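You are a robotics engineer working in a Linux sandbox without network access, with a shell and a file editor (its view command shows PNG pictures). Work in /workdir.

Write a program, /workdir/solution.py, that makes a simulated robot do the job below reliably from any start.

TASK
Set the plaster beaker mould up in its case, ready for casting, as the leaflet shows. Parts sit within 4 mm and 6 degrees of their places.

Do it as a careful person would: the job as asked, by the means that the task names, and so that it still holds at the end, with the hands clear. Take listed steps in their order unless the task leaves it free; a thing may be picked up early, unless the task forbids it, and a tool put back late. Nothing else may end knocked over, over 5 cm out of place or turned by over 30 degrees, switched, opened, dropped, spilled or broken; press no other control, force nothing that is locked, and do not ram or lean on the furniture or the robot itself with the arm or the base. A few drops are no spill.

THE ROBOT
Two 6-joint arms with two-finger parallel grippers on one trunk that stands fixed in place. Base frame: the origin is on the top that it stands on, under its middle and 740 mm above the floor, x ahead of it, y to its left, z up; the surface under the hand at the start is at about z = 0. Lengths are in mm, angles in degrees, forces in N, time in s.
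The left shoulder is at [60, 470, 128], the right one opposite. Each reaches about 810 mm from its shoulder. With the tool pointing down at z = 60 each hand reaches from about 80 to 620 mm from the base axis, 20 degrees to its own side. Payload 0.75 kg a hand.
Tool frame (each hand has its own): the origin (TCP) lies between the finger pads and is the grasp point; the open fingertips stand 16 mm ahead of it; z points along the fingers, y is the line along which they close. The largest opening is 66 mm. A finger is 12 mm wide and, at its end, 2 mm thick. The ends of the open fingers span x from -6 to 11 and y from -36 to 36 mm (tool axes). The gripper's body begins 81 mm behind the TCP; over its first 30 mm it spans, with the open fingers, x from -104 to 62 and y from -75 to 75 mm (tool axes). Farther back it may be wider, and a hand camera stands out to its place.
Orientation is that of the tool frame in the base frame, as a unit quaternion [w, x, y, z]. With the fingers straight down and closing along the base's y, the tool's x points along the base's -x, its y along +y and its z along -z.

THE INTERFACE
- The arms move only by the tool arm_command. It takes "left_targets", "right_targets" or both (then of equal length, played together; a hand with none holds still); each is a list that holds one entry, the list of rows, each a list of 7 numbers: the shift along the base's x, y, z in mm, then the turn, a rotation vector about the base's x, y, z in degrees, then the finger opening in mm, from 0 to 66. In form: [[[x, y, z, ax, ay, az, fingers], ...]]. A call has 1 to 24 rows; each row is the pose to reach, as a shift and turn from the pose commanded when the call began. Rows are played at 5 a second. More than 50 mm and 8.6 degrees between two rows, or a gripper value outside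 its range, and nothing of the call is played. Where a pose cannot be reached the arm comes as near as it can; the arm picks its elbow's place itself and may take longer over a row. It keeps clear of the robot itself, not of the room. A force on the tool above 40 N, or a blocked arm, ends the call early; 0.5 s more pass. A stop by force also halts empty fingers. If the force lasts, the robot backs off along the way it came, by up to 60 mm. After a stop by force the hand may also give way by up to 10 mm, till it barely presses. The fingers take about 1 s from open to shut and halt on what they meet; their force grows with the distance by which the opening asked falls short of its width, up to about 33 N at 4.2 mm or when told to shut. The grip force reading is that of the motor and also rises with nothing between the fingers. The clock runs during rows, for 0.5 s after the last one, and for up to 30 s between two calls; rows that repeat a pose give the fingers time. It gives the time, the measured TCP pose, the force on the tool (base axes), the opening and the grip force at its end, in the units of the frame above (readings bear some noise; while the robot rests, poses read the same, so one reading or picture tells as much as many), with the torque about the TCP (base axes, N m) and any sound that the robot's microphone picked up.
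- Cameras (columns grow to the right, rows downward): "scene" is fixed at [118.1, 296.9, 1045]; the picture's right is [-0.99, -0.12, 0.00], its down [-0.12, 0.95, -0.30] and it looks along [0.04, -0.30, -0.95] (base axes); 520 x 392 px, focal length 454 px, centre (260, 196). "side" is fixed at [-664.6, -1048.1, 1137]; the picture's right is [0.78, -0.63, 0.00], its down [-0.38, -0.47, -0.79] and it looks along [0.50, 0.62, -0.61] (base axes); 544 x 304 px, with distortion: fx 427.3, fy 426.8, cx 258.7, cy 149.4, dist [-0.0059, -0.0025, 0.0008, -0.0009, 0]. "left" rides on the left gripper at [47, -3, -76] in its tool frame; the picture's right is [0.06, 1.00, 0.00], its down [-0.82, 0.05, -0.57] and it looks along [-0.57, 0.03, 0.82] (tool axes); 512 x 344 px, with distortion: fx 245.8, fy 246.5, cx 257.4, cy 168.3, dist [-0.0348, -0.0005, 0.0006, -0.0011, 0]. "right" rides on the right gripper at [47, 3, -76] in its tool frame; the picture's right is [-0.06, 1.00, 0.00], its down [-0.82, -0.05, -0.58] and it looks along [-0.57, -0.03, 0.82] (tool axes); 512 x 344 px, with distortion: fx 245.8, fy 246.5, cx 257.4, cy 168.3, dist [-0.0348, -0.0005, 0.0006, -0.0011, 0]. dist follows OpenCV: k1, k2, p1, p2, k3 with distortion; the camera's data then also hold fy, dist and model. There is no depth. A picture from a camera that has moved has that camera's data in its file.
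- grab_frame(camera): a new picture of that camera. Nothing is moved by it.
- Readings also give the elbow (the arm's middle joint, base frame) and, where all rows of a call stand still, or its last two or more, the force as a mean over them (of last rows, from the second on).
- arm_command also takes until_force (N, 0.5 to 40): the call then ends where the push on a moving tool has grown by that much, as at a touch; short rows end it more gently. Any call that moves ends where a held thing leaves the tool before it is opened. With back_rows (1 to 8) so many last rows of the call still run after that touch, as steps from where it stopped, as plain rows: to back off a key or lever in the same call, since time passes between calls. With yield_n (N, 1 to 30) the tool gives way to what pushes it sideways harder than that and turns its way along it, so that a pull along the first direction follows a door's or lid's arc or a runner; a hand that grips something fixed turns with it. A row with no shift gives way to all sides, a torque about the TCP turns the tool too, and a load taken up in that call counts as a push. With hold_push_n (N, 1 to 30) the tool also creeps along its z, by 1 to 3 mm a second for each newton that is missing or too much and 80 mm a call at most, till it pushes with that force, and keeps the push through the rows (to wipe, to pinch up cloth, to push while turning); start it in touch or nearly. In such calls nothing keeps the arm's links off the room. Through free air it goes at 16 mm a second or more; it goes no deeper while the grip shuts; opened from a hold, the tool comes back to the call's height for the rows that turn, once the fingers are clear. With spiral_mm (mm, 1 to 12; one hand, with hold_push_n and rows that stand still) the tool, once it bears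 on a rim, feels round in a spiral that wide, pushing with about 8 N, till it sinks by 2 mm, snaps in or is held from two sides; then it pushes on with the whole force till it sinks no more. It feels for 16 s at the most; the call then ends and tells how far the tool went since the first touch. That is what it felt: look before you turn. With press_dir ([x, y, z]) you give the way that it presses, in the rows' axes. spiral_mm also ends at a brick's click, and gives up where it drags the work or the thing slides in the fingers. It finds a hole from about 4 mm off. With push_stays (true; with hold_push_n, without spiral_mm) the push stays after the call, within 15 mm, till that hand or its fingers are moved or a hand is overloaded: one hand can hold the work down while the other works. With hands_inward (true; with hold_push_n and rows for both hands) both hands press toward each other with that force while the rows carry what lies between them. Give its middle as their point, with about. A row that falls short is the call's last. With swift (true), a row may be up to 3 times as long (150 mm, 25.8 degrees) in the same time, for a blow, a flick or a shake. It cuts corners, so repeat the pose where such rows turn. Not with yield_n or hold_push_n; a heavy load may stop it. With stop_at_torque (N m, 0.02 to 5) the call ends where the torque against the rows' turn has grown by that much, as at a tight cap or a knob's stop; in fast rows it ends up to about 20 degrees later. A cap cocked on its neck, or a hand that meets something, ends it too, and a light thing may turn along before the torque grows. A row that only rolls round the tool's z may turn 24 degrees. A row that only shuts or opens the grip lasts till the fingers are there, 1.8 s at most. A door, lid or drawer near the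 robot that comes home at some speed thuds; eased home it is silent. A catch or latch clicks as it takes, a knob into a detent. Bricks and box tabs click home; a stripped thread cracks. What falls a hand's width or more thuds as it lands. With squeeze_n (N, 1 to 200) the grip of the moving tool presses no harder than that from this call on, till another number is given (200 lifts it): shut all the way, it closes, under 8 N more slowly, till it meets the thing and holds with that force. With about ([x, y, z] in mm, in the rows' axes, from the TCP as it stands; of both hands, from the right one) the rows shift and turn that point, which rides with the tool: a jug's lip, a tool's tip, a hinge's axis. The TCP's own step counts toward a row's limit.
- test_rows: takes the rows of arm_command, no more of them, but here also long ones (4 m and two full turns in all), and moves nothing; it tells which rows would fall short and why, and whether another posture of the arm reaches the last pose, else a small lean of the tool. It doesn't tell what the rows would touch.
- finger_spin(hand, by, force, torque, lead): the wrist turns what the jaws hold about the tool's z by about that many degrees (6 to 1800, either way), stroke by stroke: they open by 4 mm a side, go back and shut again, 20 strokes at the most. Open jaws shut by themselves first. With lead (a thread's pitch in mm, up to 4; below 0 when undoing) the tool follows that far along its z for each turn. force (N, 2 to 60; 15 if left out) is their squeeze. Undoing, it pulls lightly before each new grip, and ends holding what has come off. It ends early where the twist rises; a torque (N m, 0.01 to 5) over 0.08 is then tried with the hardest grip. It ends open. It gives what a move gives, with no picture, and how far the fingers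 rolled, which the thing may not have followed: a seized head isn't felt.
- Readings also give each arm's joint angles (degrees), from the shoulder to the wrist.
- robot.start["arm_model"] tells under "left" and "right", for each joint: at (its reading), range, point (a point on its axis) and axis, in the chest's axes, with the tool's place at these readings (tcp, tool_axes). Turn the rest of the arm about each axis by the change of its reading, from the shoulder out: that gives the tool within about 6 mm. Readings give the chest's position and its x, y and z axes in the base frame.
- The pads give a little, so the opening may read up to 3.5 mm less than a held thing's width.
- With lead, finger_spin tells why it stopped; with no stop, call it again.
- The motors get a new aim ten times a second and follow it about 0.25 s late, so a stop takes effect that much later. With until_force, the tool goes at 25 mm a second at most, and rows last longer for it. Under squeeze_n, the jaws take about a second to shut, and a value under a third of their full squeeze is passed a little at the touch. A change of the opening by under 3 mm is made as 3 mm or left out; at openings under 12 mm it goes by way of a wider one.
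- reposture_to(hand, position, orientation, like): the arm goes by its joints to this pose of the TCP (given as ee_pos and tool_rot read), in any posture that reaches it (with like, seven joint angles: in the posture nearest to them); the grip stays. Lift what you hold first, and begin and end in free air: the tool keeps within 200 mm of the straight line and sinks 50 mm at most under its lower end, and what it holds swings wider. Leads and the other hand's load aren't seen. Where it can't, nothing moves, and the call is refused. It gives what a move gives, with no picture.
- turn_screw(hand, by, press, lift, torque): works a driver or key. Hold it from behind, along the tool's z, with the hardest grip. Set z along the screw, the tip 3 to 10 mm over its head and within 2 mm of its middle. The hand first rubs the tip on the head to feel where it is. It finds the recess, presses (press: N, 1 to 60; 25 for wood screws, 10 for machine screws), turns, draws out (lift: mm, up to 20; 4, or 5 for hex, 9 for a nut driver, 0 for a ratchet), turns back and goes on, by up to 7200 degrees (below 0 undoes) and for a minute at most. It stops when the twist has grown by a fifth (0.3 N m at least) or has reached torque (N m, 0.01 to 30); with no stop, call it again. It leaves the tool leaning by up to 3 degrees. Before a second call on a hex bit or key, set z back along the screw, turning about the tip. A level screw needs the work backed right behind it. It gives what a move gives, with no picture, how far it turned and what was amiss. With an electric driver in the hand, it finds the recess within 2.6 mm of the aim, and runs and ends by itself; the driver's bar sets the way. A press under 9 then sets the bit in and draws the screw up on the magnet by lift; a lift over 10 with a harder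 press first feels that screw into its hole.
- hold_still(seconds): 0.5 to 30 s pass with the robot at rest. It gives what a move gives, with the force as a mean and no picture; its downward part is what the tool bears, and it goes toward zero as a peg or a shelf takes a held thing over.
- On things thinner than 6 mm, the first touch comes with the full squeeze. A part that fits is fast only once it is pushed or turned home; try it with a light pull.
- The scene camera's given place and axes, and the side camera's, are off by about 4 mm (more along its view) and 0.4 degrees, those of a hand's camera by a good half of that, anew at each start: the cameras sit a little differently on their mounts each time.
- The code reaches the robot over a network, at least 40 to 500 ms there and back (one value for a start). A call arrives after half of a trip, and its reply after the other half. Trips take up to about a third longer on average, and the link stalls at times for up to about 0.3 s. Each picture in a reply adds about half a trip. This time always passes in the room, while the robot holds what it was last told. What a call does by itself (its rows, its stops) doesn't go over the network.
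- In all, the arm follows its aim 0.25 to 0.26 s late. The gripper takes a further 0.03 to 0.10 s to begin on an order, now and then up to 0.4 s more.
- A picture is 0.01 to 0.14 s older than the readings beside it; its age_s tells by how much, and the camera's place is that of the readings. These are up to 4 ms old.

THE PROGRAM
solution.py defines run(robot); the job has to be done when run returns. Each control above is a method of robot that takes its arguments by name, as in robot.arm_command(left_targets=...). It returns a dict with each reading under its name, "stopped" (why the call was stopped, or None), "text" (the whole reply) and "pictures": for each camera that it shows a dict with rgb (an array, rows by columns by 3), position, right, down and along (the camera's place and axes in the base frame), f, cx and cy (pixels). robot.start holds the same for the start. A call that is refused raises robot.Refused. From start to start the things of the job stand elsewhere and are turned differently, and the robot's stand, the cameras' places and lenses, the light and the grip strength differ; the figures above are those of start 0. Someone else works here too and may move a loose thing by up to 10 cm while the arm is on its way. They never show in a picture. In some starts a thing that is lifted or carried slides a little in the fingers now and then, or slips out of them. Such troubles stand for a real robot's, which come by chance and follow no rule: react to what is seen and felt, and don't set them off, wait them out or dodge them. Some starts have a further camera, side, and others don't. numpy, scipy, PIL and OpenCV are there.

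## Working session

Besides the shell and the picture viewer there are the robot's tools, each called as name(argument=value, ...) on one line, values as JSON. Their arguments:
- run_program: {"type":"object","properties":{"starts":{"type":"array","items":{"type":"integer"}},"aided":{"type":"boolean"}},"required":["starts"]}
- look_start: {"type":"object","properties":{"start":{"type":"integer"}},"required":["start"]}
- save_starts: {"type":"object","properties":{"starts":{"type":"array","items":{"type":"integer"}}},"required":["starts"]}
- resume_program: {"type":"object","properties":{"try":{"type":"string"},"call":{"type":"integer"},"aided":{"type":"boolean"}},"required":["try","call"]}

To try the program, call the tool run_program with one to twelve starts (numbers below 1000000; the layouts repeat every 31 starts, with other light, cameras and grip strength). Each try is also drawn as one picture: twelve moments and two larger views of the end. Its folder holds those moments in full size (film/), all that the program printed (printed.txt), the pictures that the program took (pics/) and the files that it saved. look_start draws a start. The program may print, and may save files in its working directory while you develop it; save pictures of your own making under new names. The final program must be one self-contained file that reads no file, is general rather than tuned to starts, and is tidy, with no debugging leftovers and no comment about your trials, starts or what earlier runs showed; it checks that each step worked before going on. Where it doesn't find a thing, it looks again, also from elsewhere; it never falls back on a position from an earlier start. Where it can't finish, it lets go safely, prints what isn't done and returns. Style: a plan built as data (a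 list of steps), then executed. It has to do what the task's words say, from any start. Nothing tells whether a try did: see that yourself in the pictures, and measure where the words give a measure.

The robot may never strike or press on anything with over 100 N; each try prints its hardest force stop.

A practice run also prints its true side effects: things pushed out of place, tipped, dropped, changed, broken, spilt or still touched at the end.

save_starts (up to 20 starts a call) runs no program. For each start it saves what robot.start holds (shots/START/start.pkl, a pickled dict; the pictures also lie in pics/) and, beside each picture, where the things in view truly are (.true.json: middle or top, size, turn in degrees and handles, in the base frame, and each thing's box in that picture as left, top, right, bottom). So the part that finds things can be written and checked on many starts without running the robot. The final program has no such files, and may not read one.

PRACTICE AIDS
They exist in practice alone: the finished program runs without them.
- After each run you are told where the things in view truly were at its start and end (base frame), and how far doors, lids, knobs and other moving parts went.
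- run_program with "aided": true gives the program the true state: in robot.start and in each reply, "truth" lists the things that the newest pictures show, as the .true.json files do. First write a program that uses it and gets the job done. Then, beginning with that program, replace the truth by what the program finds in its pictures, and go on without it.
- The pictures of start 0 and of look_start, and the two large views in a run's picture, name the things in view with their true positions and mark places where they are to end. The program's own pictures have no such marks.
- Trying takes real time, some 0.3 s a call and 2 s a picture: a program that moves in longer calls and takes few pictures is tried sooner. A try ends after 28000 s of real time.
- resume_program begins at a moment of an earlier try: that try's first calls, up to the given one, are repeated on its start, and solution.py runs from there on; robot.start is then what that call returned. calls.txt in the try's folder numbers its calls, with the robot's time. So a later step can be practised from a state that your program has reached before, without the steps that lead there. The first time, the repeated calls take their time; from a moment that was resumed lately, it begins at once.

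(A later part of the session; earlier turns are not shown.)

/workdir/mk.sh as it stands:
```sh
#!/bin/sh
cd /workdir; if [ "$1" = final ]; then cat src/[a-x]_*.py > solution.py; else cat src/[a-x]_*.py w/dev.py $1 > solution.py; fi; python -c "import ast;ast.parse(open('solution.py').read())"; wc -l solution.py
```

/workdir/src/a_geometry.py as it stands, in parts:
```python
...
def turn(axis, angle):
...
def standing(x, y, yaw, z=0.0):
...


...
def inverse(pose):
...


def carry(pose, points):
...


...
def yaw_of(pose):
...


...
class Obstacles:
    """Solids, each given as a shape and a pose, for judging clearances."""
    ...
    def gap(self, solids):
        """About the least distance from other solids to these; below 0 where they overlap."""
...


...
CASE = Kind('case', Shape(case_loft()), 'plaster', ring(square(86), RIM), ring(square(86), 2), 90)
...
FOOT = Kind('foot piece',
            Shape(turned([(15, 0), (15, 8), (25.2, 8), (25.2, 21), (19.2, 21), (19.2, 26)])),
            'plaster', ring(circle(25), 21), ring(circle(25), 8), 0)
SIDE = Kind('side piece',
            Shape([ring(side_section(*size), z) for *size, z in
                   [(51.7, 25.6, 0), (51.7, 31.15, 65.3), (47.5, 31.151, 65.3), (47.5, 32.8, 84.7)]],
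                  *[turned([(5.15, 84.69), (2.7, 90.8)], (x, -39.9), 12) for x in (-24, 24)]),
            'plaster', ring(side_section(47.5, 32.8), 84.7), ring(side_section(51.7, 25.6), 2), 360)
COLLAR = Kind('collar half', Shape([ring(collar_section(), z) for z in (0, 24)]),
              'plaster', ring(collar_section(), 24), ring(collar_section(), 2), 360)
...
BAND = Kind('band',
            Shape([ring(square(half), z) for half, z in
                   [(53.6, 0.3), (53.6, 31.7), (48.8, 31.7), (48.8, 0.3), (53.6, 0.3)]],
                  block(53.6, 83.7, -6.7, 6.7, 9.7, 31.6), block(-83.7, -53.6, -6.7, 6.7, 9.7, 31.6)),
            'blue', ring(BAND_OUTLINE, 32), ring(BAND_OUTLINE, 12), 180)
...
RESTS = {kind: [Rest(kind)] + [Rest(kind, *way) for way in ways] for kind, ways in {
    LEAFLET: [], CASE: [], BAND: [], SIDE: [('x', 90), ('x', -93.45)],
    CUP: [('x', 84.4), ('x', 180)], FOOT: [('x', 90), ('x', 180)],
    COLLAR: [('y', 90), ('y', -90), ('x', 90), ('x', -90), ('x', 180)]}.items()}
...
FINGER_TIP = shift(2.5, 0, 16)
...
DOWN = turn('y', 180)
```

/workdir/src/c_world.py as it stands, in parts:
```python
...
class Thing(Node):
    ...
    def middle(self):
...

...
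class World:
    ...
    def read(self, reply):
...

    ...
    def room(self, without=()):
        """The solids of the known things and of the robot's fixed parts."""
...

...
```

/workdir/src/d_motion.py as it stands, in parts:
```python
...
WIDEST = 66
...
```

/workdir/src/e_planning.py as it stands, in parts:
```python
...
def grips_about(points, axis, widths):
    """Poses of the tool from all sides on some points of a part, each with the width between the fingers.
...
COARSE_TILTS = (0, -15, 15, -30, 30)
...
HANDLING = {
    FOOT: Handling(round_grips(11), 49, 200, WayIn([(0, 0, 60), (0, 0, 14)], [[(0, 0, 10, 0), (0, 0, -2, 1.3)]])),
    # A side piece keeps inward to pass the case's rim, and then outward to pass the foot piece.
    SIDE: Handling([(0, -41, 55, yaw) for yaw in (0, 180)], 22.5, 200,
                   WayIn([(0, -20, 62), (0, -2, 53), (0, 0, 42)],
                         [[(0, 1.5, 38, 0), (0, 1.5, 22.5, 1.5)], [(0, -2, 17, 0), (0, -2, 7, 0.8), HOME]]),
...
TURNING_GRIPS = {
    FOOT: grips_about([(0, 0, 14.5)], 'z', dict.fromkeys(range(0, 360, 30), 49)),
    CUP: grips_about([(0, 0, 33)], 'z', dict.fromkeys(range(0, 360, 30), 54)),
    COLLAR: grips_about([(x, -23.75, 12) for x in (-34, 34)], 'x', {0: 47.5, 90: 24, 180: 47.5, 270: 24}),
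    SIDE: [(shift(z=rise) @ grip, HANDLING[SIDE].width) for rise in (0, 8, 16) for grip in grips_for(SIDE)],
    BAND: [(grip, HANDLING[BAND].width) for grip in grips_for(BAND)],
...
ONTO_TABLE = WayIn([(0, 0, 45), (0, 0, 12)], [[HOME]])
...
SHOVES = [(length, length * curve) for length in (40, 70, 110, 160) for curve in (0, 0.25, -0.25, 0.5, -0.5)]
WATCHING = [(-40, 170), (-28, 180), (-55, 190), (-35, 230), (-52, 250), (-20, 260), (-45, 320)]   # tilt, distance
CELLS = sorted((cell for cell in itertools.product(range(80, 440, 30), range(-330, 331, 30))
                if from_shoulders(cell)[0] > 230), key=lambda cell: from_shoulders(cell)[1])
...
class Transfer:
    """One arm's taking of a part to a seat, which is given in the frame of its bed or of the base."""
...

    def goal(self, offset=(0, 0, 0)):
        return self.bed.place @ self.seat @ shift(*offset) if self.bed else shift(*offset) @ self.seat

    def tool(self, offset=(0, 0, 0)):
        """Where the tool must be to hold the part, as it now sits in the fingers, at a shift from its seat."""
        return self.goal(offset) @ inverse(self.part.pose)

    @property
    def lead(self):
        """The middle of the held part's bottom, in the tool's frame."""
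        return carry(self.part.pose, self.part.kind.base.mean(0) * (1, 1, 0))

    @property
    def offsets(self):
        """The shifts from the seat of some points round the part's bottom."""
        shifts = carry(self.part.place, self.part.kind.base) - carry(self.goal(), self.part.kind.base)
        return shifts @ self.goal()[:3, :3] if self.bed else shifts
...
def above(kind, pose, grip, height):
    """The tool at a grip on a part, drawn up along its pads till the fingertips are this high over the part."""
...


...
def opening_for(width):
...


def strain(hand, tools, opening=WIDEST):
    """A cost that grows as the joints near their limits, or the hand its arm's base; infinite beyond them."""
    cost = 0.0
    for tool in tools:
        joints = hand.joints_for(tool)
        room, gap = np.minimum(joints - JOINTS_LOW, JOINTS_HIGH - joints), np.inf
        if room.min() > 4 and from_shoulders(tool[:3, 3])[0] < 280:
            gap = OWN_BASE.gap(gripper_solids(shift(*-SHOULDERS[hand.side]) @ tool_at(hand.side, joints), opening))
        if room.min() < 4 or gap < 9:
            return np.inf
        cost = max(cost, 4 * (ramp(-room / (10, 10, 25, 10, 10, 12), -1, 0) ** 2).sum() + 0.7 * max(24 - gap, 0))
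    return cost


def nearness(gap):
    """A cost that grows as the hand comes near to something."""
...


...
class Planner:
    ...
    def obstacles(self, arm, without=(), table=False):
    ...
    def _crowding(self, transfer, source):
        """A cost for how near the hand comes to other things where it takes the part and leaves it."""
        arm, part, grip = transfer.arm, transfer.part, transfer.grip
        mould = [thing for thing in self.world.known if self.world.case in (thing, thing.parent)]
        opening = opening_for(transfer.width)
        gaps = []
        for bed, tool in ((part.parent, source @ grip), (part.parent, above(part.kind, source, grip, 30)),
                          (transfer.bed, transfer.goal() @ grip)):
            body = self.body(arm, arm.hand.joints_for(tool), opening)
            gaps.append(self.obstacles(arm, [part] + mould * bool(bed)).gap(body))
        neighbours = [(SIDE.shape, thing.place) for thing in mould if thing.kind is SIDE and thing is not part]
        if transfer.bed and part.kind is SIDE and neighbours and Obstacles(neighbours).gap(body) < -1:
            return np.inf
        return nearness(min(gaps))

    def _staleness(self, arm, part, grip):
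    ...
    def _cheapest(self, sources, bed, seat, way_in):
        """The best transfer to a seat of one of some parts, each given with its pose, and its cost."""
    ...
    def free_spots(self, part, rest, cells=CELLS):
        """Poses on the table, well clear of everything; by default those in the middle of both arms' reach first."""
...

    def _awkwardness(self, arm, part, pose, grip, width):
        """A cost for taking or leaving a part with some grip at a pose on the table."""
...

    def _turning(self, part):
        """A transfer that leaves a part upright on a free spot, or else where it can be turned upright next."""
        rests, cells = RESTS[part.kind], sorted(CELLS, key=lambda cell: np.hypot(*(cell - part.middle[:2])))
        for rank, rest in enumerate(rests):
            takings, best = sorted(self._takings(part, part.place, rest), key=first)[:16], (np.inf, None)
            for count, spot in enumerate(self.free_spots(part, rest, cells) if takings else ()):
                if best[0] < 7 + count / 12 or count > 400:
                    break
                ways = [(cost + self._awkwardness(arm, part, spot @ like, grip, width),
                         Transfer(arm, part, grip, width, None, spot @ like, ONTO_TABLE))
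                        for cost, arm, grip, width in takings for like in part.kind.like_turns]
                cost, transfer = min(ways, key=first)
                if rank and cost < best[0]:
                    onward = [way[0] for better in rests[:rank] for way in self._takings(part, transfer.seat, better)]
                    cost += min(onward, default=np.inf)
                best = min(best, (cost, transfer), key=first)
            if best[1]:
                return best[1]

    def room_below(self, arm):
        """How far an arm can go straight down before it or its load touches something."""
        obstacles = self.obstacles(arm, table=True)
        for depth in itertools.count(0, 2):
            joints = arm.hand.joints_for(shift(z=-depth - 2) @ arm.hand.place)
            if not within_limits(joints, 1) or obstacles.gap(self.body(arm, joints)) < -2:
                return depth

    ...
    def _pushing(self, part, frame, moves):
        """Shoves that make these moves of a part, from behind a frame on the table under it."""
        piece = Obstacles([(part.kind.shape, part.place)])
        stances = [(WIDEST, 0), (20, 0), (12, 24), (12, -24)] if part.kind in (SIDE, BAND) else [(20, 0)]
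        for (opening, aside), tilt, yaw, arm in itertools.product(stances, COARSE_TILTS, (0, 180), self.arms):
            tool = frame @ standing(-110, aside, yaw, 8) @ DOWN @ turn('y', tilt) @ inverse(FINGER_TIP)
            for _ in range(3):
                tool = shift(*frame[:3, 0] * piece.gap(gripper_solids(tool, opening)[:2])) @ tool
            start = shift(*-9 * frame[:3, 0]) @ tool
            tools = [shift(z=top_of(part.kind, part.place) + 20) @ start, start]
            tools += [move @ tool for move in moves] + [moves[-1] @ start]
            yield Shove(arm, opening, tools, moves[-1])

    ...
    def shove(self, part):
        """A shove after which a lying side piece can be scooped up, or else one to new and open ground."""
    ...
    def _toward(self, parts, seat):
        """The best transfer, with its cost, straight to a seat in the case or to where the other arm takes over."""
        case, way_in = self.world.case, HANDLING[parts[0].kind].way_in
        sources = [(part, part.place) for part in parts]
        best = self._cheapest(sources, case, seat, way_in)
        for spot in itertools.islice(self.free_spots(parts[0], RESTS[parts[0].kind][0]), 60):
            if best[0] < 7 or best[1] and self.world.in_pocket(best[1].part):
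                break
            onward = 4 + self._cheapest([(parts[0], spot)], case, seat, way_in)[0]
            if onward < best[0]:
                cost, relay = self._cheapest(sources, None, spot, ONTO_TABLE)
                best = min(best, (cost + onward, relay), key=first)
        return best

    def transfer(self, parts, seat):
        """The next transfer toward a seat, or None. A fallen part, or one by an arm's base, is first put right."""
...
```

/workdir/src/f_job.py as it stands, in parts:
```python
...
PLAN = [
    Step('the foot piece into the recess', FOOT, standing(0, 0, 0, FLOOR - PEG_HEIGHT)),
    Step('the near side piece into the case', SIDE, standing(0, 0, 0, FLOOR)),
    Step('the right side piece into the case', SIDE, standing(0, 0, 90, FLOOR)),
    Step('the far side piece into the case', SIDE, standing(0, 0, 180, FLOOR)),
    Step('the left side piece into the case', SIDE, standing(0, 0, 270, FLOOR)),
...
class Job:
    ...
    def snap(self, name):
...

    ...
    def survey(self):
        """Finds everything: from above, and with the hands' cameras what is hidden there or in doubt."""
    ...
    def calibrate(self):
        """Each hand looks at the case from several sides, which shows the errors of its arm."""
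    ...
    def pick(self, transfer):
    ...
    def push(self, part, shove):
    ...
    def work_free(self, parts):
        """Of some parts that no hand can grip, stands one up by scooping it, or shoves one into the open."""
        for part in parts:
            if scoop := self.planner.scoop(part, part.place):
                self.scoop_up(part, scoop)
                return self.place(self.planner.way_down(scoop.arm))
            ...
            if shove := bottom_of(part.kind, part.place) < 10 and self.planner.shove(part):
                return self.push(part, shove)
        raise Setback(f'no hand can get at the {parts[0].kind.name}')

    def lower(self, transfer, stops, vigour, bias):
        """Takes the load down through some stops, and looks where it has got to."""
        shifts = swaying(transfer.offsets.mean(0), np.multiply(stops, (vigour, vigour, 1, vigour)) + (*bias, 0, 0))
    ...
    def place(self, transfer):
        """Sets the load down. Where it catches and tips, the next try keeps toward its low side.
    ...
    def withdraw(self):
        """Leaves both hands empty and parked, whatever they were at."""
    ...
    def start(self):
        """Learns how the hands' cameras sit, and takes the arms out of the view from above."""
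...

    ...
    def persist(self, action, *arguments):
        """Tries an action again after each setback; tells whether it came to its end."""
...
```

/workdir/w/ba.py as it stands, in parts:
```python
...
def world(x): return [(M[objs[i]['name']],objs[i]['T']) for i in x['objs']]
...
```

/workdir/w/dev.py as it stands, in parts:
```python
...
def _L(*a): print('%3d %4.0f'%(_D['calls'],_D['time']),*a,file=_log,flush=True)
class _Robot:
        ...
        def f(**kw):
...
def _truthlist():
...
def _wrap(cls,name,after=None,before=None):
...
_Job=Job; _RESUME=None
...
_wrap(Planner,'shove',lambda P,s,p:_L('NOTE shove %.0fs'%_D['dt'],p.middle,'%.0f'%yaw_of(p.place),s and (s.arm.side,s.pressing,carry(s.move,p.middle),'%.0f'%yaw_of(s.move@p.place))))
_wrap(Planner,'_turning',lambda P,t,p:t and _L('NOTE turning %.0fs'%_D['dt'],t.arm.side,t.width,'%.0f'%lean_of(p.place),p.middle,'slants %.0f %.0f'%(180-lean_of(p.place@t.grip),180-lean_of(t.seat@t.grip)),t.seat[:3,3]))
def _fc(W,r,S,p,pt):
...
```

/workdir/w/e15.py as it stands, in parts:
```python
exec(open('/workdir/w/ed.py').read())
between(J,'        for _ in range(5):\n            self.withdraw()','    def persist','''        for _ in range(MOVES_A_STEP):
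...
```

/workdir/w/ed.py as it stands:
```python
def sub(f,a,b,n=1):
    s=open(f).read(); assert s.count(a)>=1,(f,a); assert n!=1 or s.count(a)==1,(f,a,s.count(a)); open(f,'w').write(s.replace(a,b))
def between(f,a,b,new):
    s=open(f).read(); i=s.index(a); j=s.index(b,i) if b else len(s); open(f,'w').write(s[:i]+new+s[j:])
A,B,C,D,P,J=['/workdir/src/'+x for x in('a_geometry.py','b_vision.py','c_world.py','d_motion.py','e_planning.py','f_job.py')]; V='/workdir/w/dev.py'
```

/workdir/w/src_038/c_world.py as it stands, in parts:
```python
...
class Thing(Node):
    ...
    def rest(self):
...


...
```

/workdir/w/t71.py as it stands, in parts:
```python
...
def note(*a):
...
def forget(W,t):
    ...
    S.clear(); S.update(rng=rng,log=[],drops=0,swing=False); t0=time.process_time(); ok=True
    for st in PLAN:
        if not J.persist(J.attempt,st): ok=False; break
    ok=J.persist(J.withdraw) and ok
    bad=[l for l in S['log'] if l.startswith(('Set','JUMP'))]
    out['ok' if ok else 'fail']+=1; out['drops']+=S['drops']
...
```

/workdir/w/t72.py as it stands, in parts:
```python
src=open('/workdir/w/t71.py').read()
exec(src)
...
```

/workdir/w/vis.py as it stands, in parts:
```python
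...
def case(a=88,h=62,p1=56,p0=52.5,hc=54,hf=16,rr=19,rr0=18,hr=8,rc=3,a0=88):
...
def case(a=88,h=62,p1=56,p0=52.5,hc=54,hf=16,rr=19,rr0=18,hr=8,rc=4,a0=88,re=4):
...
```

View /workdir/w/tops.png

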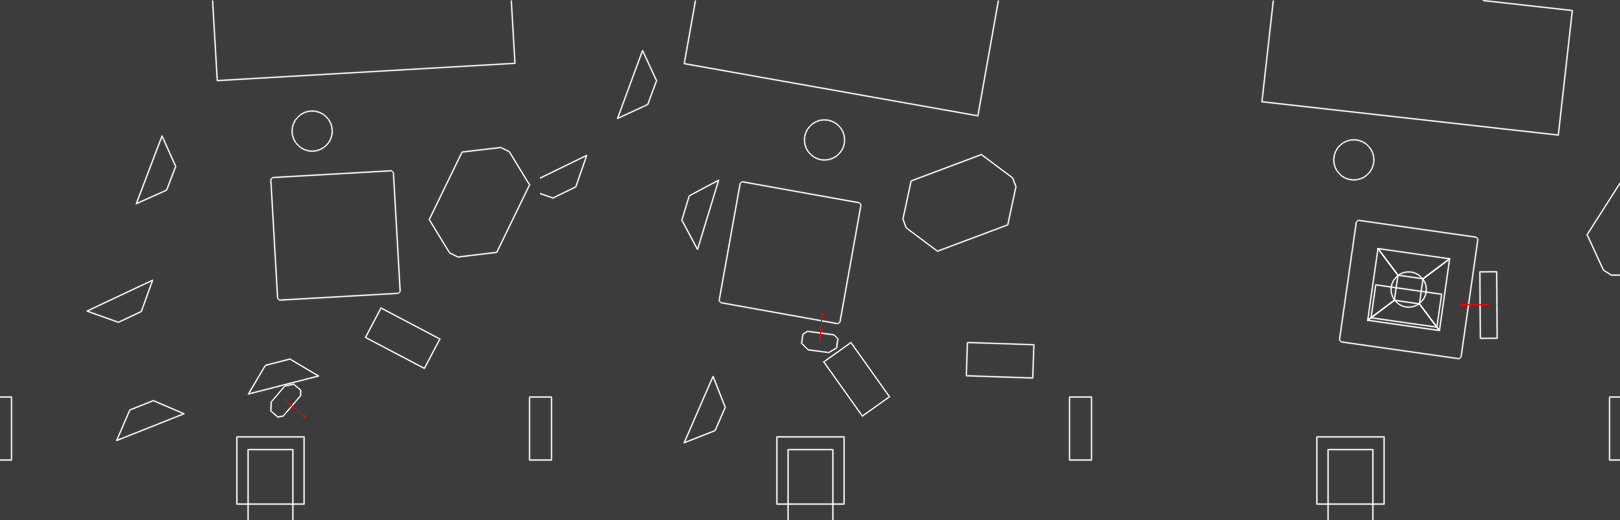

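```bash
cd /workdir && cp -r src w/src_059 && python - <<'E'
exec(open('/workdir/w/ed.py').read())
sub(P,"""        stances = [(WIDEST, 0), (20, 0), (12, 24), (12, -24)] if part.kind in (SIDE, BAND) else [(20, 0)]
        for (opening, aside), tilt, yaw, arm in itertools.product(stances, COARSE_TILTS, (0, 180), self.arms):
            tool = frame @ standing(-110, aside, yaw, 8) @ DOWN @ turn('y', tilt) @ inverse(FINGER_TIP)
""","""        stances = STANCES if part.kind in (SIDE, BAND) else STANCES[1:3]
        for (opening, aside, yaw), tilt, flip, arm in itertools.product(stances, COARSE_TILTS, (0, 180), self.arms):
            tool = frame @ standing(-110, aside, yaw + flip, 8) @ DOWN @ turn('y', tilt) @ inverse(FINGER_TIP)
""")
sub(P,"""WATCHING = [""","""STANCES = [(WIDEST, 0, 0), (20, 0, 0), (12, 0, 90), (12, 24, 0), (12, -24, 0)]   # opening, shift aside, turn
WATCHING = [""")
sub(P,"""    def _turning(self, part):
        \"\"\"A transfer that leaves a part upright on a free spot, or else where it can be turned upright next.\"\"\"
        rests, cells = RESTS[part.kind], sorted(CELLS, key=lambda cell: np.hypot(*(cell - part.middle[:2])))
""","""    def _turning(self, part, cells=CELLS):
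        \"\"\"A transfer that leaves a part upright on a free spot, or else where it can be turned upright next.\"\"\"
        rests, cells = RESTS[part.kind], sorted(cells, key=part.distance)
""")
sub(P,"""    def room_below(self, arm):""","""    def clearing(self, part):
        \"\"\"A transfer that takes the nearest loose neighbour away from a part, or None.\"\"\"
        cells = [cell for cell in CELLS if part.distance(cell) > 200]
        near = [thing for thing in self.world.known if thing is not part and part.distance(thing.middle) < 170]
        loose = sorted((thing for thing in near if thing.kind in HANDLING and not thing.parent),
                       key=lambda thing: part.distance(thing.middle))
        return next(filter(None, (self._turning(thing, cells) for thing in loose)), None)

    def room_below(self, arm):""")
sub(C,"""    @property
    def upright(self):""","""    def distance(self, point):
        \"\"\"From its middle to a point, seen from above.\"\"\"
        return np.hypot(*(self.middle[:2] - point[:2]))

    @property
    def upright(self):""")
sub(J,"""        \"\"\"Of some parts that no hand can grip, stands one up by scooping it, or shoves one into the open.\"\"\"""",
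"""        \"\"\"Of some parts that no hand can grip, scoops one up, or shoves one into the open, or makes room round one.\"\"\"""")
sub(J,"""                return self.push(part, shove)
""","""                return self.push(part, shove)
            if transfer := self.planner.clearing(part):
                self.pick(transfer)
                return self.place(transfer)
""")
sub(V,"lambda P,t,p:t and _L('NOTE turning","lambda P,t,p,*a:t and _L('NOTE turning")
E
cat w/o1.txt | tail -n +6; for s in 11 12 21 32 44 53; do timeout 200 python w/t72.py $s 1 v | grep -v "^pick.*case" | cut -c1-110 | uniq | head -12; done
```

```text
DROP foot piece [342.7 101.   25.2] 90 150
pick left foot piece [342.7 101.   25.2] [333.   90.   25.2]
pick right foot piece [320.   90.   25.2] [170.  90.   0.]
DROP foot piece [124.7  61.2  13. ] 0 24
DROP foot piece [100.8 -20.7  25.2] 90 -40
pick left side piece [138.4 -14.4  45.4] [290.   94.9   0. ]
pick left foot piece [100.8 -20.7  25.2] [119.2 -80.8  25.2]
DROP foot piece [102.5 -45.7  25.2] 90 114
pick right foot piece [102.5 -45.7  25.2] [100.8 -39.2  25.2]
pick left foot piece [110.  -30.   25.2] [110. -60.   0.]
pick left side piece [234.6 208.   45.4] [85.3 24.7  0. ]
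pick left side piece [ 77.5 177.9  45.4] [85.3 24.7  0. ]
DROP foot piece [183.4 -13.   25.2] 90 82
pick right collar half [130.2 -66.   12. ] [  56.2 -210.     0. ]
pick right foot piece [183.4 -13.   25.2] [130.8 -50.8  25.2]
pick right foot piece [140.  -60.   25.2] [170. -90.   0.]
DROP foot piece [159.5 -50.4  13. ] 0 58
DROP collar half [283.2 -72.4  47.5] 90 -101
pick right collar half [  80. -210.   12.] [86.2  0.   0. ]
pick right collar half [283.2 -72.4  47.5] [230.  -96.2   0. ]
DROP collar half [272.3 -86.4  47.5] 90 -99
pick right collar half [272.3 -86.4  47.5] [272.  -96.2  47.5]
pick right collar half [ 260.  -120.    47.5] [ 230.  -143.8    0. ]
Counter({'drops': 4, 'ok': 1})
pick left side piece [104.7 143.   45.4] [75.1  0.   0. ]
DROP side piece [114.4  -6.9  14.1] 93 170
pick left side piece [353.5 187.3  45.4] [115.3  65.3   0. ]
shove True [  95.3 -115.3   14.1]
scoop right
DROP side piece [ 92.8 -77.3  45.4] 0 179
DROP collar half [ 236.3 -197.2   23.8] 90 -180
shove False [  89.3 -251.9   23.8]
pick right collar half [  89.3 -251.9   23.8] [  56.2 -252.    47.5]
DROP collar half [  76.5 -286.3   23.8] 90 117
pick right collar half [  76.5 -286.3   23.8] [ 103.8 -252.    47.5]
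pick right collar half [  80.  -240.    47.5] [  63.2 -256.8    0. ]
DROP foot piece [412.4  -5.9  25.2] 90 74
pick left side piece [354.   53.7  45.4] [200.   94.9   0. ]
shove False [481.6 -14.5  25.2]
pick right foot piece [481.6 -14.5  25.2] [183.  -90.   25.2]
pick right foot piece [170.  -90.   25.2] [ 80. 240.   0.]
pick left side piece [369.8 311.4  45.4] [85.3 24.7  0. ]
DROP side piece [247.4  67.8  45.4] 0 -143
pick left side piece [242.1 143.2  45.4] [85.3 24.7  0. ]
DROP side piece [494.5 -42.6  45.4] 0 137
pick left side piece [377.6 167.5  45.4] [85.3 24.7  0. ]
pick left side piece [494.5 -42.6  45.4] [85.3 24.7  0. ]
DROP side piece [450.9 -28.3  14.1] 93 112
DROP foot piece [424.2 -60.8  25.2] 90 -39
pick left filling cup [403.4 107.3  25. ] [230. 240.   0.]
DROP filling cup [275.4 273.5  25. ] 180 -23
Setback: no hand can get at the foot piece
44 045_start82/s FAIL 36s DROP foot piece [424.2 -60.8  25.2] 90 -39 | pick left filling cup [403.4 107.3  25.
Counter({'drops': 2, 'fail': 1})
DROP foot piece [273.5  77.7  13. ] 180 127
pick left side piece [364.1  86.3  45.4] [434.7 264.7   0. ]
DROP side piece [352.6 117.   14.1] 93 -95
pick left side piece [285.6 180.6  45.4] [260.  334.9   0. ]
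DROP side piece [261.  267.   45.4] 0 -119
Setback: no hand can get at the foot piece
53 052_start108/ FAIL 35s DROP side piece [352.6 117.   14.1] 93 -95 | pick left side piece [285.6 180.6  45.4
Counter({'drops': 3, 'fail': 1})
```

```bash
cd /workdir && for s in 54 59; do timeout 250 python w/t72.py $s 1 | tail -1; done; cat w/o1.txt | tail -n +6; python -c "
import cv2,numpy as np
cv2.imwrite('/workdir/w/tops.png',np.hstack([cv2.imread('/workdir/w/top%d.png'%s)[:,170:580] for s in (44,53,54,59)]))"
```

```text
Counter({'drops': 4, 'ok': 1})
Counter({'drops': 4, 'ok': 1})
```

View /workdir/w/tops.png

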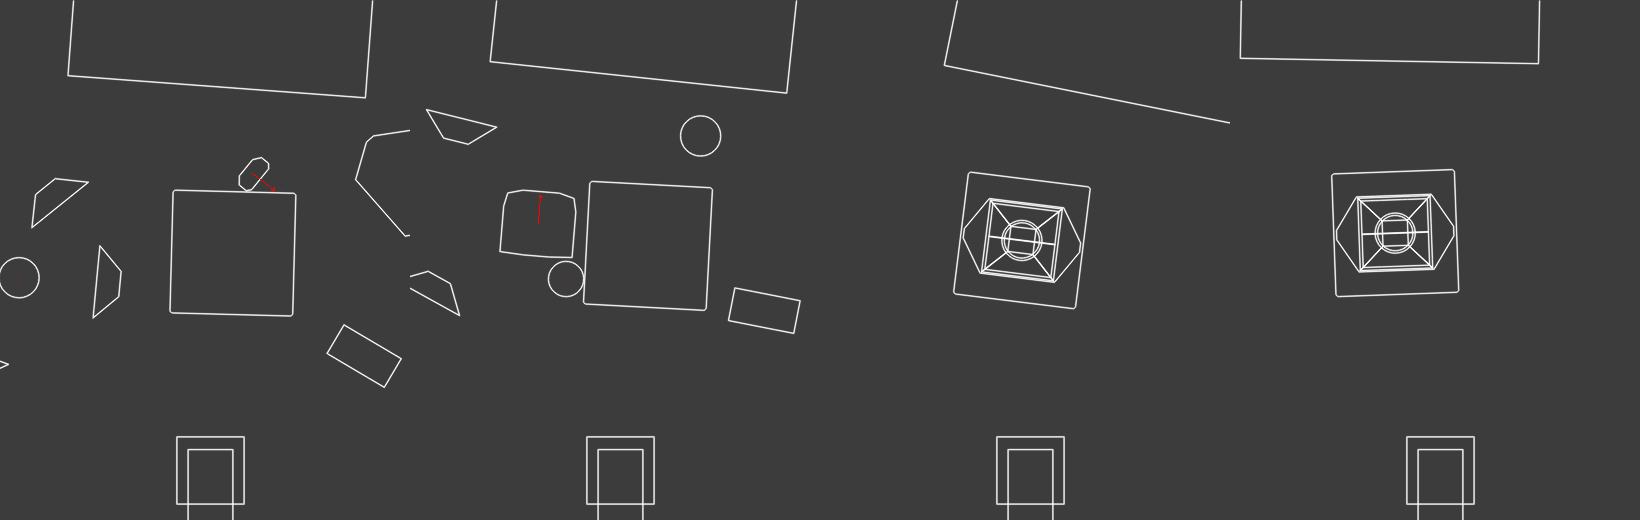

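```bash
cd /workdir && sed -n 189,262p src/a_geometry.py | cut -c1-140; cat w/e22.py; ps aux | grep t71 | head -3; cat w/o1.txt | tail -n +6
```

```text
def turned(profile, centre=(0, 0), count=32):
    return [ring(circle(radius, count) + centre, z) for radius, z in profile]


def side_section(outer, cavity):
    return np.vstack([np.linspace((-outer, -outer), (outer, -outer), 9), arc(cavity, -45, -135, 9)])


def collar_section():
    notch = np.vstack([(47.5, 0), arc(20.5, 0, -180, 17), (-47.5, 0)])
    return np.vstack([np.c_[notch[::-1, 0], np.full(len(notch), -47.5)], notch])


def case_loft():
    def wall(inset, z):
        return ring(rounded_square(87.7 - inset, 4 - inset), z)

    def pocket(z):
        return ring(rounded_square(POCKET, 0.02), z)

    recess = arc(17.4, 7.5, 352.5, 24)
    quarter = arc(2.9, 0, 90, 5)
    return ([wall(2.9 - x, 2.9 - y) for x, y in quarter[::-2]]
            + [wall(2.9 - x, RIM - 2.9 + y) for x, y in quarter]
            + [pocket(RIM), pocket(FLOOR), ring(recess, FLOOR), ring(recess, FLOOR - 9)])


@dataclass(frozen=True, eq=False)
class Kind:
    """A kind of thing. The origin of a mould part lies on the mould's axis, at its bottom."""
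    name: str
    shape: Shape
    paint: str            # its colour class in a picture
    top: np.ndarray       # outline of its top face
    base: np.ndarray      # outline of a section low down
    period: int           # the turn after which it looks the same; 0 if it is round

    @cached_property
    def like_turns(self):
        return [turn('z', yaw) for yaw in range(0, 360, self.period or 30)]


RIM, FLOOR, POCKET = 62.0, 28.0, 53.0
SHOULDER_HEIGHT, SIDE_HEIGHT, COLLAR_HEIGHT, PEG_HEIGHT, SPIGOT_HEIGHT = 65.3, 84.7, 24.0, 8.0, 13.2

CASE = Kind('case', Shape(case_loft()), 'plaster', ring(square(86), RIM), ring(square(86), 2), 90)
CASE_WALL = Shape(block(-88, 88, POCKET, 88, 0, RIM))
FOOT = Kind('foot piece',
            Shape(turned([(15, 0), (15, 8), (25.2, 8), (25.2, 21), (19.2, 21), (19.2, 26)])),
            'plaster', ring(circle(25), 21), ring(circle(25), 8), 0)
SIDE = Kind('side piece',
            Shape([ring(side_section(*size), z) for *size, z in
                   [(51.7, 25.6, 0), (51.7, 31.15, 65.3), (47.5, 31.151, 65.3), (47.5, 32.8, 84.7)]],
                  *[turned([(5.15, 84.69), (2.7, 90.8)], (x, -39.9), 12) for x in (-24, 24)]),
            'plaster', ring(side_section(47.5, 32.8), 84.7), ring(side_section(51.7, 25.6), 2), 360)
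COLLAR = Kind('collar half', Shape([ring(collar_section(), z) for z in (0, 24)]),
              'plaster', ring(collar_section(), 24), ring(collar_section(), 2), 360)
BAND_OUTLINE = np.array([(54, -54), (54, -6.5), (83.5, -6.5), (83.5, 6.5), (54, 6.5), (54, 54)])
BAND_OUTLINE = np.vstack([BAND_OUTLINE, -BAND_OUTLINE])
BAND = Kind('band',
            Shape([ring(square(half), z) for half, z in
                   [(53.6, 0.3), (53.6, 31.7), (48.8, 31.7), (48.8, 0.3), (53.6, 0.3)]],
                  block(53.6, 83.7, -6.7, 6.7, 9.7, 31.6), block(-83.7, -53.6, -6.7, 6.7, 9.7, 31.6)),
            'blue', ring(BAND_OUTLINE, 32), ring(BAND_OUTLINE, 12), 180)
CUP = Kind('filling cup',
           Shape(turned([(18.5, 0), (18.8, 13.2), (25.1, 13.2), (28.7, 50), (25.2, 50),
                         (23.1, 21.6), (16.4, 15.7), (16.4, 0), (18.5, 0)])),
           'red', ring(circle(28.7), 50), ring(circle(25), 14), 0)
LEAFLET_FACE = np.array([(213, -97, 0), (213, 79, 251), (-213, 79, 251), (-213, -97, 0)], float)
LEAFLET = Kind('leaflet', Shape([LEAFLET_FACE + (0, 3, 0), LEAFLET_FACE]),
               'plaster', LEAFLET_FACE, LEAFLET_FACE, 360)


# stress test: lets go of the load early on the way, now and then
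_rng=np.random.default_rng(); _drops=dict(n=0,armed=False); _GIVEUP=1
def _arm(J,r,t): _drops['armed']=_rng.random()<0.5 and _drops['n']<6
_wrap(_Job,'pick',_arm)
_play=Arm.play
def _dplay(A,commands,**o):
    if not(_drops['armed'] and A.load and len(commands)>14): return _play(A,commands,**o)
    _drops['armed']=False; _drops['n']+=1; r=int(_rng.choice([4,5,5,6,6,7,8,11])); real=A.robot
    class R:
        def arm_command(s,**kw):
            rows=kw[A.side+'_targets'][0][:r+4]
            for row in rows[r:]: row[6]=min(66.,A.hand.opening+9)
            A.opening=rows[-1][6]; A.robot=real; real.arm_command(**{A.side+'_targets':[rows]}); reply=real.hold_still(seconds=1.5); real.grab_frame(camera='scene')
            _L('NOTE DROP',A.load.kind.name,r,reply[A.side+'_ee_pos'],[(t['name'][:4],t['centre'],t['tilt']) for t in _truthlist() if t['name']!='leaflet' and t['tilt']>3])
            _drops['gone']=True
            return dict(reply,stopped='dropped')
    A.robot=R(); return _play(A,commands,**o)
Arm.play=_dplay
_grip=Arm.gripping.fget
Arm.gripping=property(lambda A:not _drops.pop('gone',False) and _grip(A))
def _pushed(J,r,p,s):
    _L('NOTE pushed', [(t['centre'],t['tilt'],t['yaw']) for t in (J.snap('scene'),_truthlist())[1] if t['name']==p.kind.name and t['tilt']>3])
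_wrap(_Job,'push',_pushed)
agent    12947  0.0  0.0   4320  2676 ?        S    16:19   0:00 grep t71
```

```bash
cd /workdir && python - <<'E'
exec(open('/workdir/w/ed.py').read())
sub(P,"""    FOOT: grips_about([(0, 0, 14.5)], 'z', dict.fromkeys(range(0, 360, 30), 49)),
""","""    FOOT: (grips_about([(0, 0, 14.5)], 'z', dict.fromkeys(range(0, 360, 30), 49))
           + grips_about([(0, 0, 13)], 'x', {90: 26, 270: 26})),
""")
E
for s in 44 32; do timeout 200 python w/t72.py $s 1 v | grep -v "^pick.*case" | cut -c1-110 | uniq | head -8; done; sleep 240; cat w/o1.txt | tail -n +6
```

```text
DROP foot piece [424.2 -60.8  25.2] 90 -39
pick right foot piece [424.2 -60.8  25.2] [ 273.  -210.    25.2]
DROP foot piece [ 308.9 -170.8   13. ] 180 -23
pick right foot piece [ 308.9 -170.8   13. ] [  97.  -150.    25.2]
DROP foot piece [ 123.4 -130.7   13. ] 180 -137
pick right foot piece [ 123.4 -130.7   13. ] [  67.  -180.    25.2]
pick right foot piece [  80.  -180.    25.2] [  80. -180.    0.]
pick left side piece [392.4 225.3  45.4] [85.3 24.7  0. ]
DROP foot piece [412.4  -5.9  25.2] 90 74
pick left side piece [354.   53.7  45.4] [200.   94.9   0. ]
pick left foot piece [412.4  -5.9  25.2] [400.8  20.8  25.2]
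pick left foot piece [410.   30.   25.2] [170. 210.   0.]
pick left side piece [369.8 311.4  45.4] [85.3 24.7  0. ]
DROP side piece [247.4  67.8  45.4] 0 -143
pick left side piece [242.1 143.2  45.4] [85.3 24.7  0. ]
DROP side piece [494.5 -42.6  45.4] 0 137
```

```bash
cd /workdir && grep -c "STALL" runs/057_start*/log.txt | tr '\n' ' '; echo; for r in $(grep -l STALL runs/057_start*/log.txt); do echo $r; grep -B4 "STALL\|SETBACK.*reach" $r | grep "lower\|STALL\|SETBACK" | cut -c1-170; done | head -70; cat w/o1.txt | tail -n +6
```

```text
runs/057_start120/log.txt:0 runs/057_start121/log.txt:5 runs/057_start122/log.txt:3 runs/057_start123/log.txt:1 runs/057_start124/log.txt:1 runs/057_start125/log.txt:0 runs/057_start126/log.txt:0 runs/057_start127/log.txt:0 runs/057_start128/log.txt:2 runs/057_start129/log.txt:0 runs/057_start130/log.txt:0 runs/057_start131/log.txt:0 
runs/057_start121/log.txt
 99  278   lower to (0, 1.5, 22.5, 1.5) [ 0.0  0.0] at [-2.2  0.1 25.4] max 30.5 rot [-1.3  5.3  0.5] F [-0.5  1.4 -2.6]
 99  278   STALL side piece 1 [-2.2  0.1 25.4]
151  403   lower to (0, 1.5, 22.5, 1.5) [ 0.0  0.0] at [ 0.6 -0.3 24.0] max 29.4 rot [-1.2 -5.7  0.1] F [-1.7 -9.4  8.3]
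151  403   STALL side piece 1 [ 0.6 -0.3 24.0]
162  425   lower to (0, 1.5, 22.5, 1.5) [-1.0  0.4] at [  1.1   1.9  29.5] max 31.5 rot [-0.7 -2.1 -0.6] F [-3.5 14.4 -5.3]
162  425   STALL side piece 1.3 [  1.1   1.9  29.5]
170  442   lower to (0, 1.5, 22.5, 1.5) [-1.2  0.5] at [  1.6   2.6  28.5] max 30.8 rot [-0.8 -2.3 -0.4] F [ 1.1 -3.7 -0.1]
170  442   STALL side piece 1.7 [  1.6   2.6  28.5]
182  464   lower to (0, 1.5, 22.5, 1.5) [-1.4  0.5] at [  4.3   4.2  27.9] max 33.1 rot [ 0.4 -5.9 -0.9] F [ 0.8 -6.5  4.7]
182  464   STALL side piece 2.2 [  4.3   4.2  27.9]
183  468 SETBACK the left arm cannot reach that far
runs/057_start122/log.txt
134  340   lower to (0, 1.5, 22.5, 1.5) [ 0.0  0.0] at [  1.8   0.5  25.2] max 30.2 rot [-0.4 -5.4  0.1] F [-5.5  9.9 -4.5]
134  340   STALL side piece 1 [  1.8   0.5  25.2]
143  358   lower to (0, 1.5, 22.5, 1.5) [-1.0  0.2] at [  1.0   0.8  28.2] max 29.6 rot [-0.2 -1.4 -0.4] F [ 0.3 -1.8  0.3]
143  358   STALL side piece 1.3 [  1.0   0.8  28.2]
153  377   lower to (0, 1.5, 22.5, 1.5) [-1.0  0.2] at [  1.7   2.5  28.4] max 30.5 rot [-0.6 -2.2 -0.3] F [-4.6  9.0 -4.0]
153  377   STALL side piece 1.7 [  1.7   2.5  28.4]
runs/057_start123/log.txt
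222  578   lower to (0, 0, -2, 0) [ 0.0  0.0] at [ 1.0 -1.5  2.9] max 6.0 rot [-1.4 -3.1  0.1] F [ 1.6 -2.0  2.3]
222  578   STALL side piece 1 [ 1.0 -1.5  2.9]
runs/057_start124/log.txt
224  586   lower to (0, 0, -2, 0) [ 0.0  0.0] at [ 1.5 -1.6  3.3] max 7.2 rot [-1.7 -3.8 -0.1] F [ 5.4 -7.4  4.6]
224  586   STALL side piece 1 [ 1.5 -1.6  3.3]
runs/057_start128/log.txt
356  915   lower to (0, 0, 32, 1.8) [ 0.0  0.0] at [-0.5  0.7 25.6] max 31.3 rot [ 0.5  3.9 -0.0] F [-2.4 -3.4 -3.8]
356  915   STALL band 1 [-0.5  0.7 25.6]
366  934   lower to (0, 0, 32, 1.8) [ 1.0 -0.2] at [ 2.5 -0.0 45.9] max 48.8 rot [-0.5 -2.0  0.2] F [  2.8   4.4  13.2]
366  934   STALL band 1.3 [ 2.5 -0.0 45.9]
```

```bash
cd /workdir && cat runs/0[3-5]*/log.txt | grep -a "  SINK\|  STALL" | sed 's/^ *[0-9]* *[0-9]* *//; s/ \[.*//' | awk '{v=$NF; k=$2; c[k" "v" "$1]++} END{for(x in c) print x,c[x]}' | sort | paste - - - -; cat w/o1.txt | tail -n +6
```

```text
band 0.6 STALL 1	band 1 SINK 47	band 1 STALL 10	band 1.3 SINK 5
band 1.3 STALL 1	band 1.7 SINK 4	band 1.7 STALL 2	band 2.2 SINK 1
collar 1 SINK 111	collar 1 STALL 1	collar 1.3 SINK 5	collar 1.3 STALL 1
collar 1.7 SINK 1	filling 1 SINK 58	foot 0.6 STALL 2	foot 1 SINK 65
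foot 1 STALL 5	foot 1.3 SINK 1	foot 1.3 STALL 3	foot 1.5 STALL 2
foot 1.7 SINK 1	foot 1.7 STALL 2	foot 2.2 STALL 2	side 1 SINK 292
side 1 STALL 18	side 1.3 SINK 13	side 1.3 STALL 8	side 1.7 SINK 1
side 1.7 STALL 8	side 2.2 STALL 2		
```

```bash
cd /workdir && sed -i 's/^VIGOURS = .*/VIGOURS = (1, 1.3, 0.6, 1.7, 0.8, 1, 2)/' src/f_job.py; ps aux | grep "t71" | grep -v grep | cut -c1-90; p=$(pgrep -f "t71.py 24"); [ -n "$p" ] && kill -INT $p; sleep 3; tail -n +6 w/o1.txt | cut -c1-160
```

```text
(no output)
```

```bash
cd /workdir && kill -9 12652; python - <<'E'
exec(open('/workdir/w/ed.py').read())
sub('/workdir/w/t71.py',"""    for st in PLAN:
        if not J.persist(J.attempt,st): ok=False; break
    ok=J.persist(J.withdraw) and ok
""","""    import signal
    def _al(*a): raise TimeoutError(' < '.join(f.name for f in traceback.extract_stack()[::-1][1:12]))
    signal.signal(signal.SIGALRM,_al); signal.alarm(int(os.environ.get('ALARM',130)))
    try:
        for st in PLAN:
            if not J.persist(J.attempt,st): ok=False; break
        ok=J.persist(J.withdraw) and ok
    except TimeoutError as e: ok=False; note('Set TIMEOUT',e)
    signal.alarm(0)
""")
E
(SRC=/workdir/w/src_059 timeout 570 python w/t71.py 60 12 > w/o1.txt 2>&1 &) ; SRC=/workdir/w/src_059 timeout 570 python w/t71.py 72 12 > w/o2.txt 2>&1; cat w/o1.txt w/o2.txt
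```

```text
74 045_start78/s FAIL 34s DROP collar half [ 359.2 -125.8   23.8] 90 -97 | Setback: no hand can get at the collar half x9
Counter({'drops': 37, 'ok': 11, 'fail': 1})
```

```bash
cd /workdir && sleep 120; cat w/o1.txt; pgrep -f t71
```

```text
13215
13218
```

```bash
cd /workdir && sleep 60; cat w/o1.txt; pgrep -f t71; (for s in 60 61 62 63 64 65; do SRC=/workdir/w/src_059 ALARM=80 timeout 90 python -u w/t71.py $s 1 v > w/s$s.txt 2>&1; done &) ; for s in 66 67 68 69 70 71; do SRC=/workdir/w/src_059 ALARM=75 timeout 82 python -u w/t71.py $s 1 v > w/s$s.txt 2>&1; done; tail -qn1 w/s6?.txt w/s7[01].txt | cut -c1-200
```

```text
71 040_start75/s FAIL 124s DROP foot piece [433.5 -80.4  13. ] 0 -169 | Set TIMEOUT joint_frames < frames < solids < obstacles < _crowding < _cheapest < _toward < transfer < attempt < persist < <module>
Counter({'drops': 40, 'ok': 11, 'fail': 1})
Counter({'drops': 4, 'ok': 1})
Counter({'drops': 2, 'ok': 1})
Counter({'drops': 4, 'ok': 1})
Counter({'drops': 3, 'ok': 1})
Counter({'drops': 4, 'ok': 1})
Counter({'drops': 4, 'ok': 1})
Counter({'drops': 4, 'ok': 1})
Counter({'drops': 4, 'ok': 1})
Counter({'drops': 4, 'ok': 1})
Counter({'drops': 2, 'ok': 1})
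Counter({'drops': 4, 'ok': 1})
Counter({'fail': 1, 'drops': 1})
```

```bash
cd /workdir && cat w/s71.txt | cut -c1-200; ALARM=20 python w/t72.py 71 1 >/dev/null; python -c "
import cv2,numpy as np
cv2.imwrite('/workdir/w/tops.png',cv2.imread('/workdir/w/top71.png')[:330,170:600])"
```

```text
pick right foot piece [486.1 -30.6  13. ] case
DROP foot piece [433.5 -80.4  13. ] 0 -169
Set TIMEOUT __init__ < obstacles < _crowding < _cheapest < _toward < transfer < attempt < persist < <module>
71 040_start75/s FAIL 73s pick right foot piece [486.1 -30.6  13. ] case | DROP foot piece [433.5 -80.4  13. ] 0 -169 | Set TIMEOUT __init__ < obstacles < _crowding < _cheapest < _toward < transfer < 
Counter({'fail': 1, 'drops': 1})
```

View /workdir/w/tops.png

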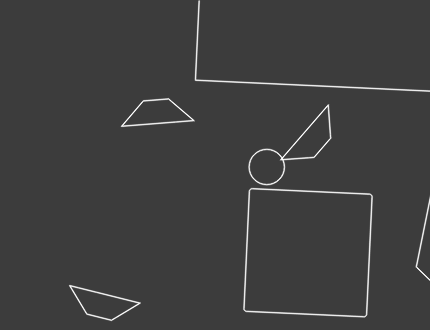

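```bash
cd /workdir && python - <<'E'
exec(open('/workdir/w/ed.py').read())
sub(P,"""        case, way_in = self.world.case, HANDLING[parts[0].kind].way_in
        sources = [(part, part.place) for part in parts]
        best = self._cheapest(sources, case, seat, way_in)
        for spot in itertools.islice(self.free_spots(parts[0], RESTS[parts[0].kind][0]), 60):
""","""        case, kind = self.world.case, parts[0].kind
        sources, way_in = [(part, part.place) for part in parts], HANDLING[kind].way_in
        best = self._cheapest(sources, case, seat, way_in)
        for spot in itertools.islice(self.free_spots(parts[0], RESTS[kind][0]), 60 if kind.period else 8):
""")
sub(P,"""            gaps.append(self.obstacles(arm, [part] + mould * bool(bed)).gap(body))
""","""            cost = max(cost, nearness(self.obstacles(arm, [part] + mould * bool(bed)).gap(body)))
            if cost == np.inf:
                return cost
""")
sub(P,"""        opening = opening_for(transfer.width)
        gaps = []
""","""        opening, cost = opening_for(transfer.width), 0.0
""")
sub(P,"""        return nearness(min(gaps))
""","""        return cost
""")
E
time ALARM=400 python w/t71.py 71 1 v | cut -c1-120 | head -8; python w/t72.py 74 1 | tail -2 | cut -c1-200; ALARM=300 nohup python w/t71.py 100 50 > w/o1.txt 2>&1 &
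cd /workdir; ALARM=300 nohup python w/t71.py 150 50 > w/o2.txt 2>&1 &
```

```text
pick right foot piece [486.1 -30.6  13. ] case
DROP foot piece [433.5 -80.4  13. ] 0 -169
pick right side piece [ 472.  -147.1   45.4] [265.3  84.7   0. ]
pick right foot piece [433.5 -80.4  13. ] case
pick right side piece [139.8 -65.   45.4] case
pick right side piece [290.   60.   45.4] case
pick right side piece [235.3 154.9  45.4] case
pick left side piece [512.6  76.6  45.4] [85.3 24.7  0. ]
Counter({'drops': 4, 'ok': 1})
real	1m37.692s
user	1m34.460s
sys	0m1.015s
```

```bash
cd /workdir && cat > w/e28.py <<'E'
# staged mishaps: foot on its rim by the case; collar on edge, pushed sideways; a clearing
_GIVEUP=1; _done=set(); _rng=np.random.default_rng()
def _move(J,p,poses):
    P=J.planner; J.withdraw(); J.survey()
    tk=[(c,a,g,w) for g,w in TURNING_GRIPS[p.kind] for a in J.arms if (c:=P._awkwardness(a,p,p.place,g,w))<14]
    for pose in poses:
        best=min(((c+P._awkwardness(a,p,pose@l,g,w),Transfer(a,p,g,w,None,pose@l,ONTO_TABLE)) for c,a,g,w in tk for l in p.kind.like_turns),key=first,default=(np.inf,None))
        if best[0]<17:
            J.pick(best[1]); J.place(best[1]); J.withdraw(); J.snap('scene')
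            _L('NOTE staged',best[1].width,carry(pose,p.kind.shape.middle),[(t['centre'],t['tilt']) for t in _truthlist() if t['name']==p.kind.name]); return True
    _L('NOTE cannot stage')
def _beside(J,p,rest,gap,yaws):
    W=J.world; C=Obstacles([(CASE.shape,W.case.place)]); O=Obstacles(W.room([p,W.case]))
    for k in range(24):
        f=W.case.place@turn('z',90*_rng.integers(4)); y=_rng.uniform(-50,50); yaw=_rng.choice(yaws)
        f=standing(*f[:2,3],yaw_of(f)); q=f@standing(160,y,yaw)@rest.pose; q=f@standing(160-C.gap([(p.kind.shape,q)])+gap,y,yaw)@rest.pose
        if O.gap([(p.kind.shape,q)])>10: yield q
_att2=_Job.attempt
def _stage(J,st):
    global STANCES
    W=J.world
    if st is PLAN[0] and st not in _done:
        _done.add(st); J.start(); J.withdraw(); J.survey(); J.calibrate()
        p=next(t for t in W.known if t.kind is FOOT); r=RESTS[FOOT][1]
        _move(J,p,itertools.islice(J.planner.free_spots(p,r),40)) and _move(J,p,_beside(J,p,r,5,[50,70,90,110,130,-50,-90,-130])); W.forget(p)
    if st is PLAN[5] and st not in _done:
        _done.add(st); p=next(t for t in W.known if t.kind is COLLAR); r=RESTS[COLLAR]
        _move(J,p,itertools.islice(J.planner.free_spots(p,r[1]),200)) and _move(J,p,itertools.chain(_beside(J,p,r[3],14,[90,-90]),itertools.islice(J.planner.free_spots(p,r[3]),200)))
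        J.survey(); keep=STANCES; STANCES=[keep[2]]*3
        try: s=J.planner.shove(p)
        finally: STANCES=keep
        if s: J.push(p,s)
    return _att2(J,st)
_Job.attempt=_stage
def _pushed(J,r,p,s):
    _L('NOTE pushed', [(t['centre'],t['tilt'],t['yaw']) for t in (J.snap('scene'),_truthlist())[1] if t['name']==p.kind.name])
_wrap(_Job,'push',_pushed)
E
./mk.sh w/e28.py; sleep 570; cat w/o1.txt w/o2.txt
```

```text
2451 solution.py
102 040_start72/s FAIL 32s DROP foot piece [454.9 -48.5  25.2] 90 124 | Setback: no hand can get at the foot piece x9
112 045_start82/s OK 70s DROP foot piece [187.1  -7.1  13. ] 180 -113 | Setback: the right arm has no clear way | DROP side piece [283.7 132.3  45.4] 0 81 | DROP side piece [ 351.5 -152.5   45.4] 0 31
```

```bash
sleep 575
```

```text
(no output)
```

```bash
cd /workdir; sleep 575; cat w/o1.txt w/o2.txt; pgrep -f t71
```

```text
102 040_start72/s FAIL 32s DROP foot piece [454.9 -48.5  25.2] 90 124 | Setback: no hand can get at the foot piece x9
112 045_start82/s OK 70s DROP foot piece [187.1  -7.1  13. ] 180 -113 | Setback: the right arm has no clear way | DROP side piece [283.7 132.3  45.4] 0 81 | DROP side piece [ 351.5 -152.5   45.4] 0 31
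115 047_start85/s OK 30s DROP side piece [ 19.8 128.3  45.4] 0 78 | DROP collar half [ -13.  -125.9   47.5] 90 155 | Setback: the right arm has no clear way | DROP filling cup [ 421.7 -111.7   26.1] 84 -44 | DROP filling cup [ 385.8 -109.7   25. ] 0 -36
136 040_start72/s FAIL 19s DROP foot piece [452.9 -39.6  25.2] 90 -141 | DROP filling cup [ 471.  -106.5   25. ] 180 -58 | DROP filling cup [ 353.9 -205.2   25. ] 0 150 | Setback: no hand can get at the foot piece x7
Counter({'drops': 177, 'ok': 48, 'fail': 2})
166 057_start128/ FAIL 181s shove True [ 409.5 -168.7   16.8] | shove True [ 413.1 -128.9   16.8] | shove True [416.7 -89.1  16.8] | Setback: the side piece does not stay in its place | shove True [ 410.4 -158.8   16.8] | shove True [ 414.  -118.9   16.8]
Counter({'drops': 165, 'ok': 49, 'fail': 1})
```

```bash
cd /workdir; (ALARM=300 python w/t72.py 166 1 >/dev/null &); for s in 102 136; do python w/t72.py $s 1 >/dev/null; done; for s in 112 115; do python w/t71.py $s 1 v | grep -B3 -A2 "^Setback" | cut -c1-120; done; sleep 45; python -c "
import cv2,numpy as np
cv2.imwrite('/workdir/w/tops.png',np.hstack([cv2.imread('/workdir/w/top%d.png'%s)[:400,170:660] for s in (102,136,166)]))"
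```

```text
pick left foot piece [115.8 158.3  13. ] case
DROP foot piece [187.1  -7.1  13. ] 180 -113
pick right foot piece [187.1  -7.1  13. ] [  67.  -120.    25.2]
Setback: the right arm has no clear way
pick left foot piece [170.  -60.   25.2] [179.2 -50.8  25.2]
pick right foot piece [170.  -60.   25.2] [ 110. -120.    0.]
--
shove False [ 310.5 -185.    16.8]
shove True [ 275.2 -203.8   16.8]
shove False [ 267.  -242.8   16.8]
Setback: the side piece does not stay in its place
shove False [ 285.1 -207.2   16.8]
shove True [ 264.  -241.1   16.8]
pick right collar half [  85.7 -302.7   12. ] case
pick right collar half [ -13.  -125.9   47.5] [  92.  -143.8   47.5]
pick right collar half [  80.  -120.    47.5] [  80.  -126.2    0. ]
Setback: the right arm has no clear way
pick right collar half [  80. -150.   12.] case
pick right band [ 304.7 -273.7   15.7] case
```

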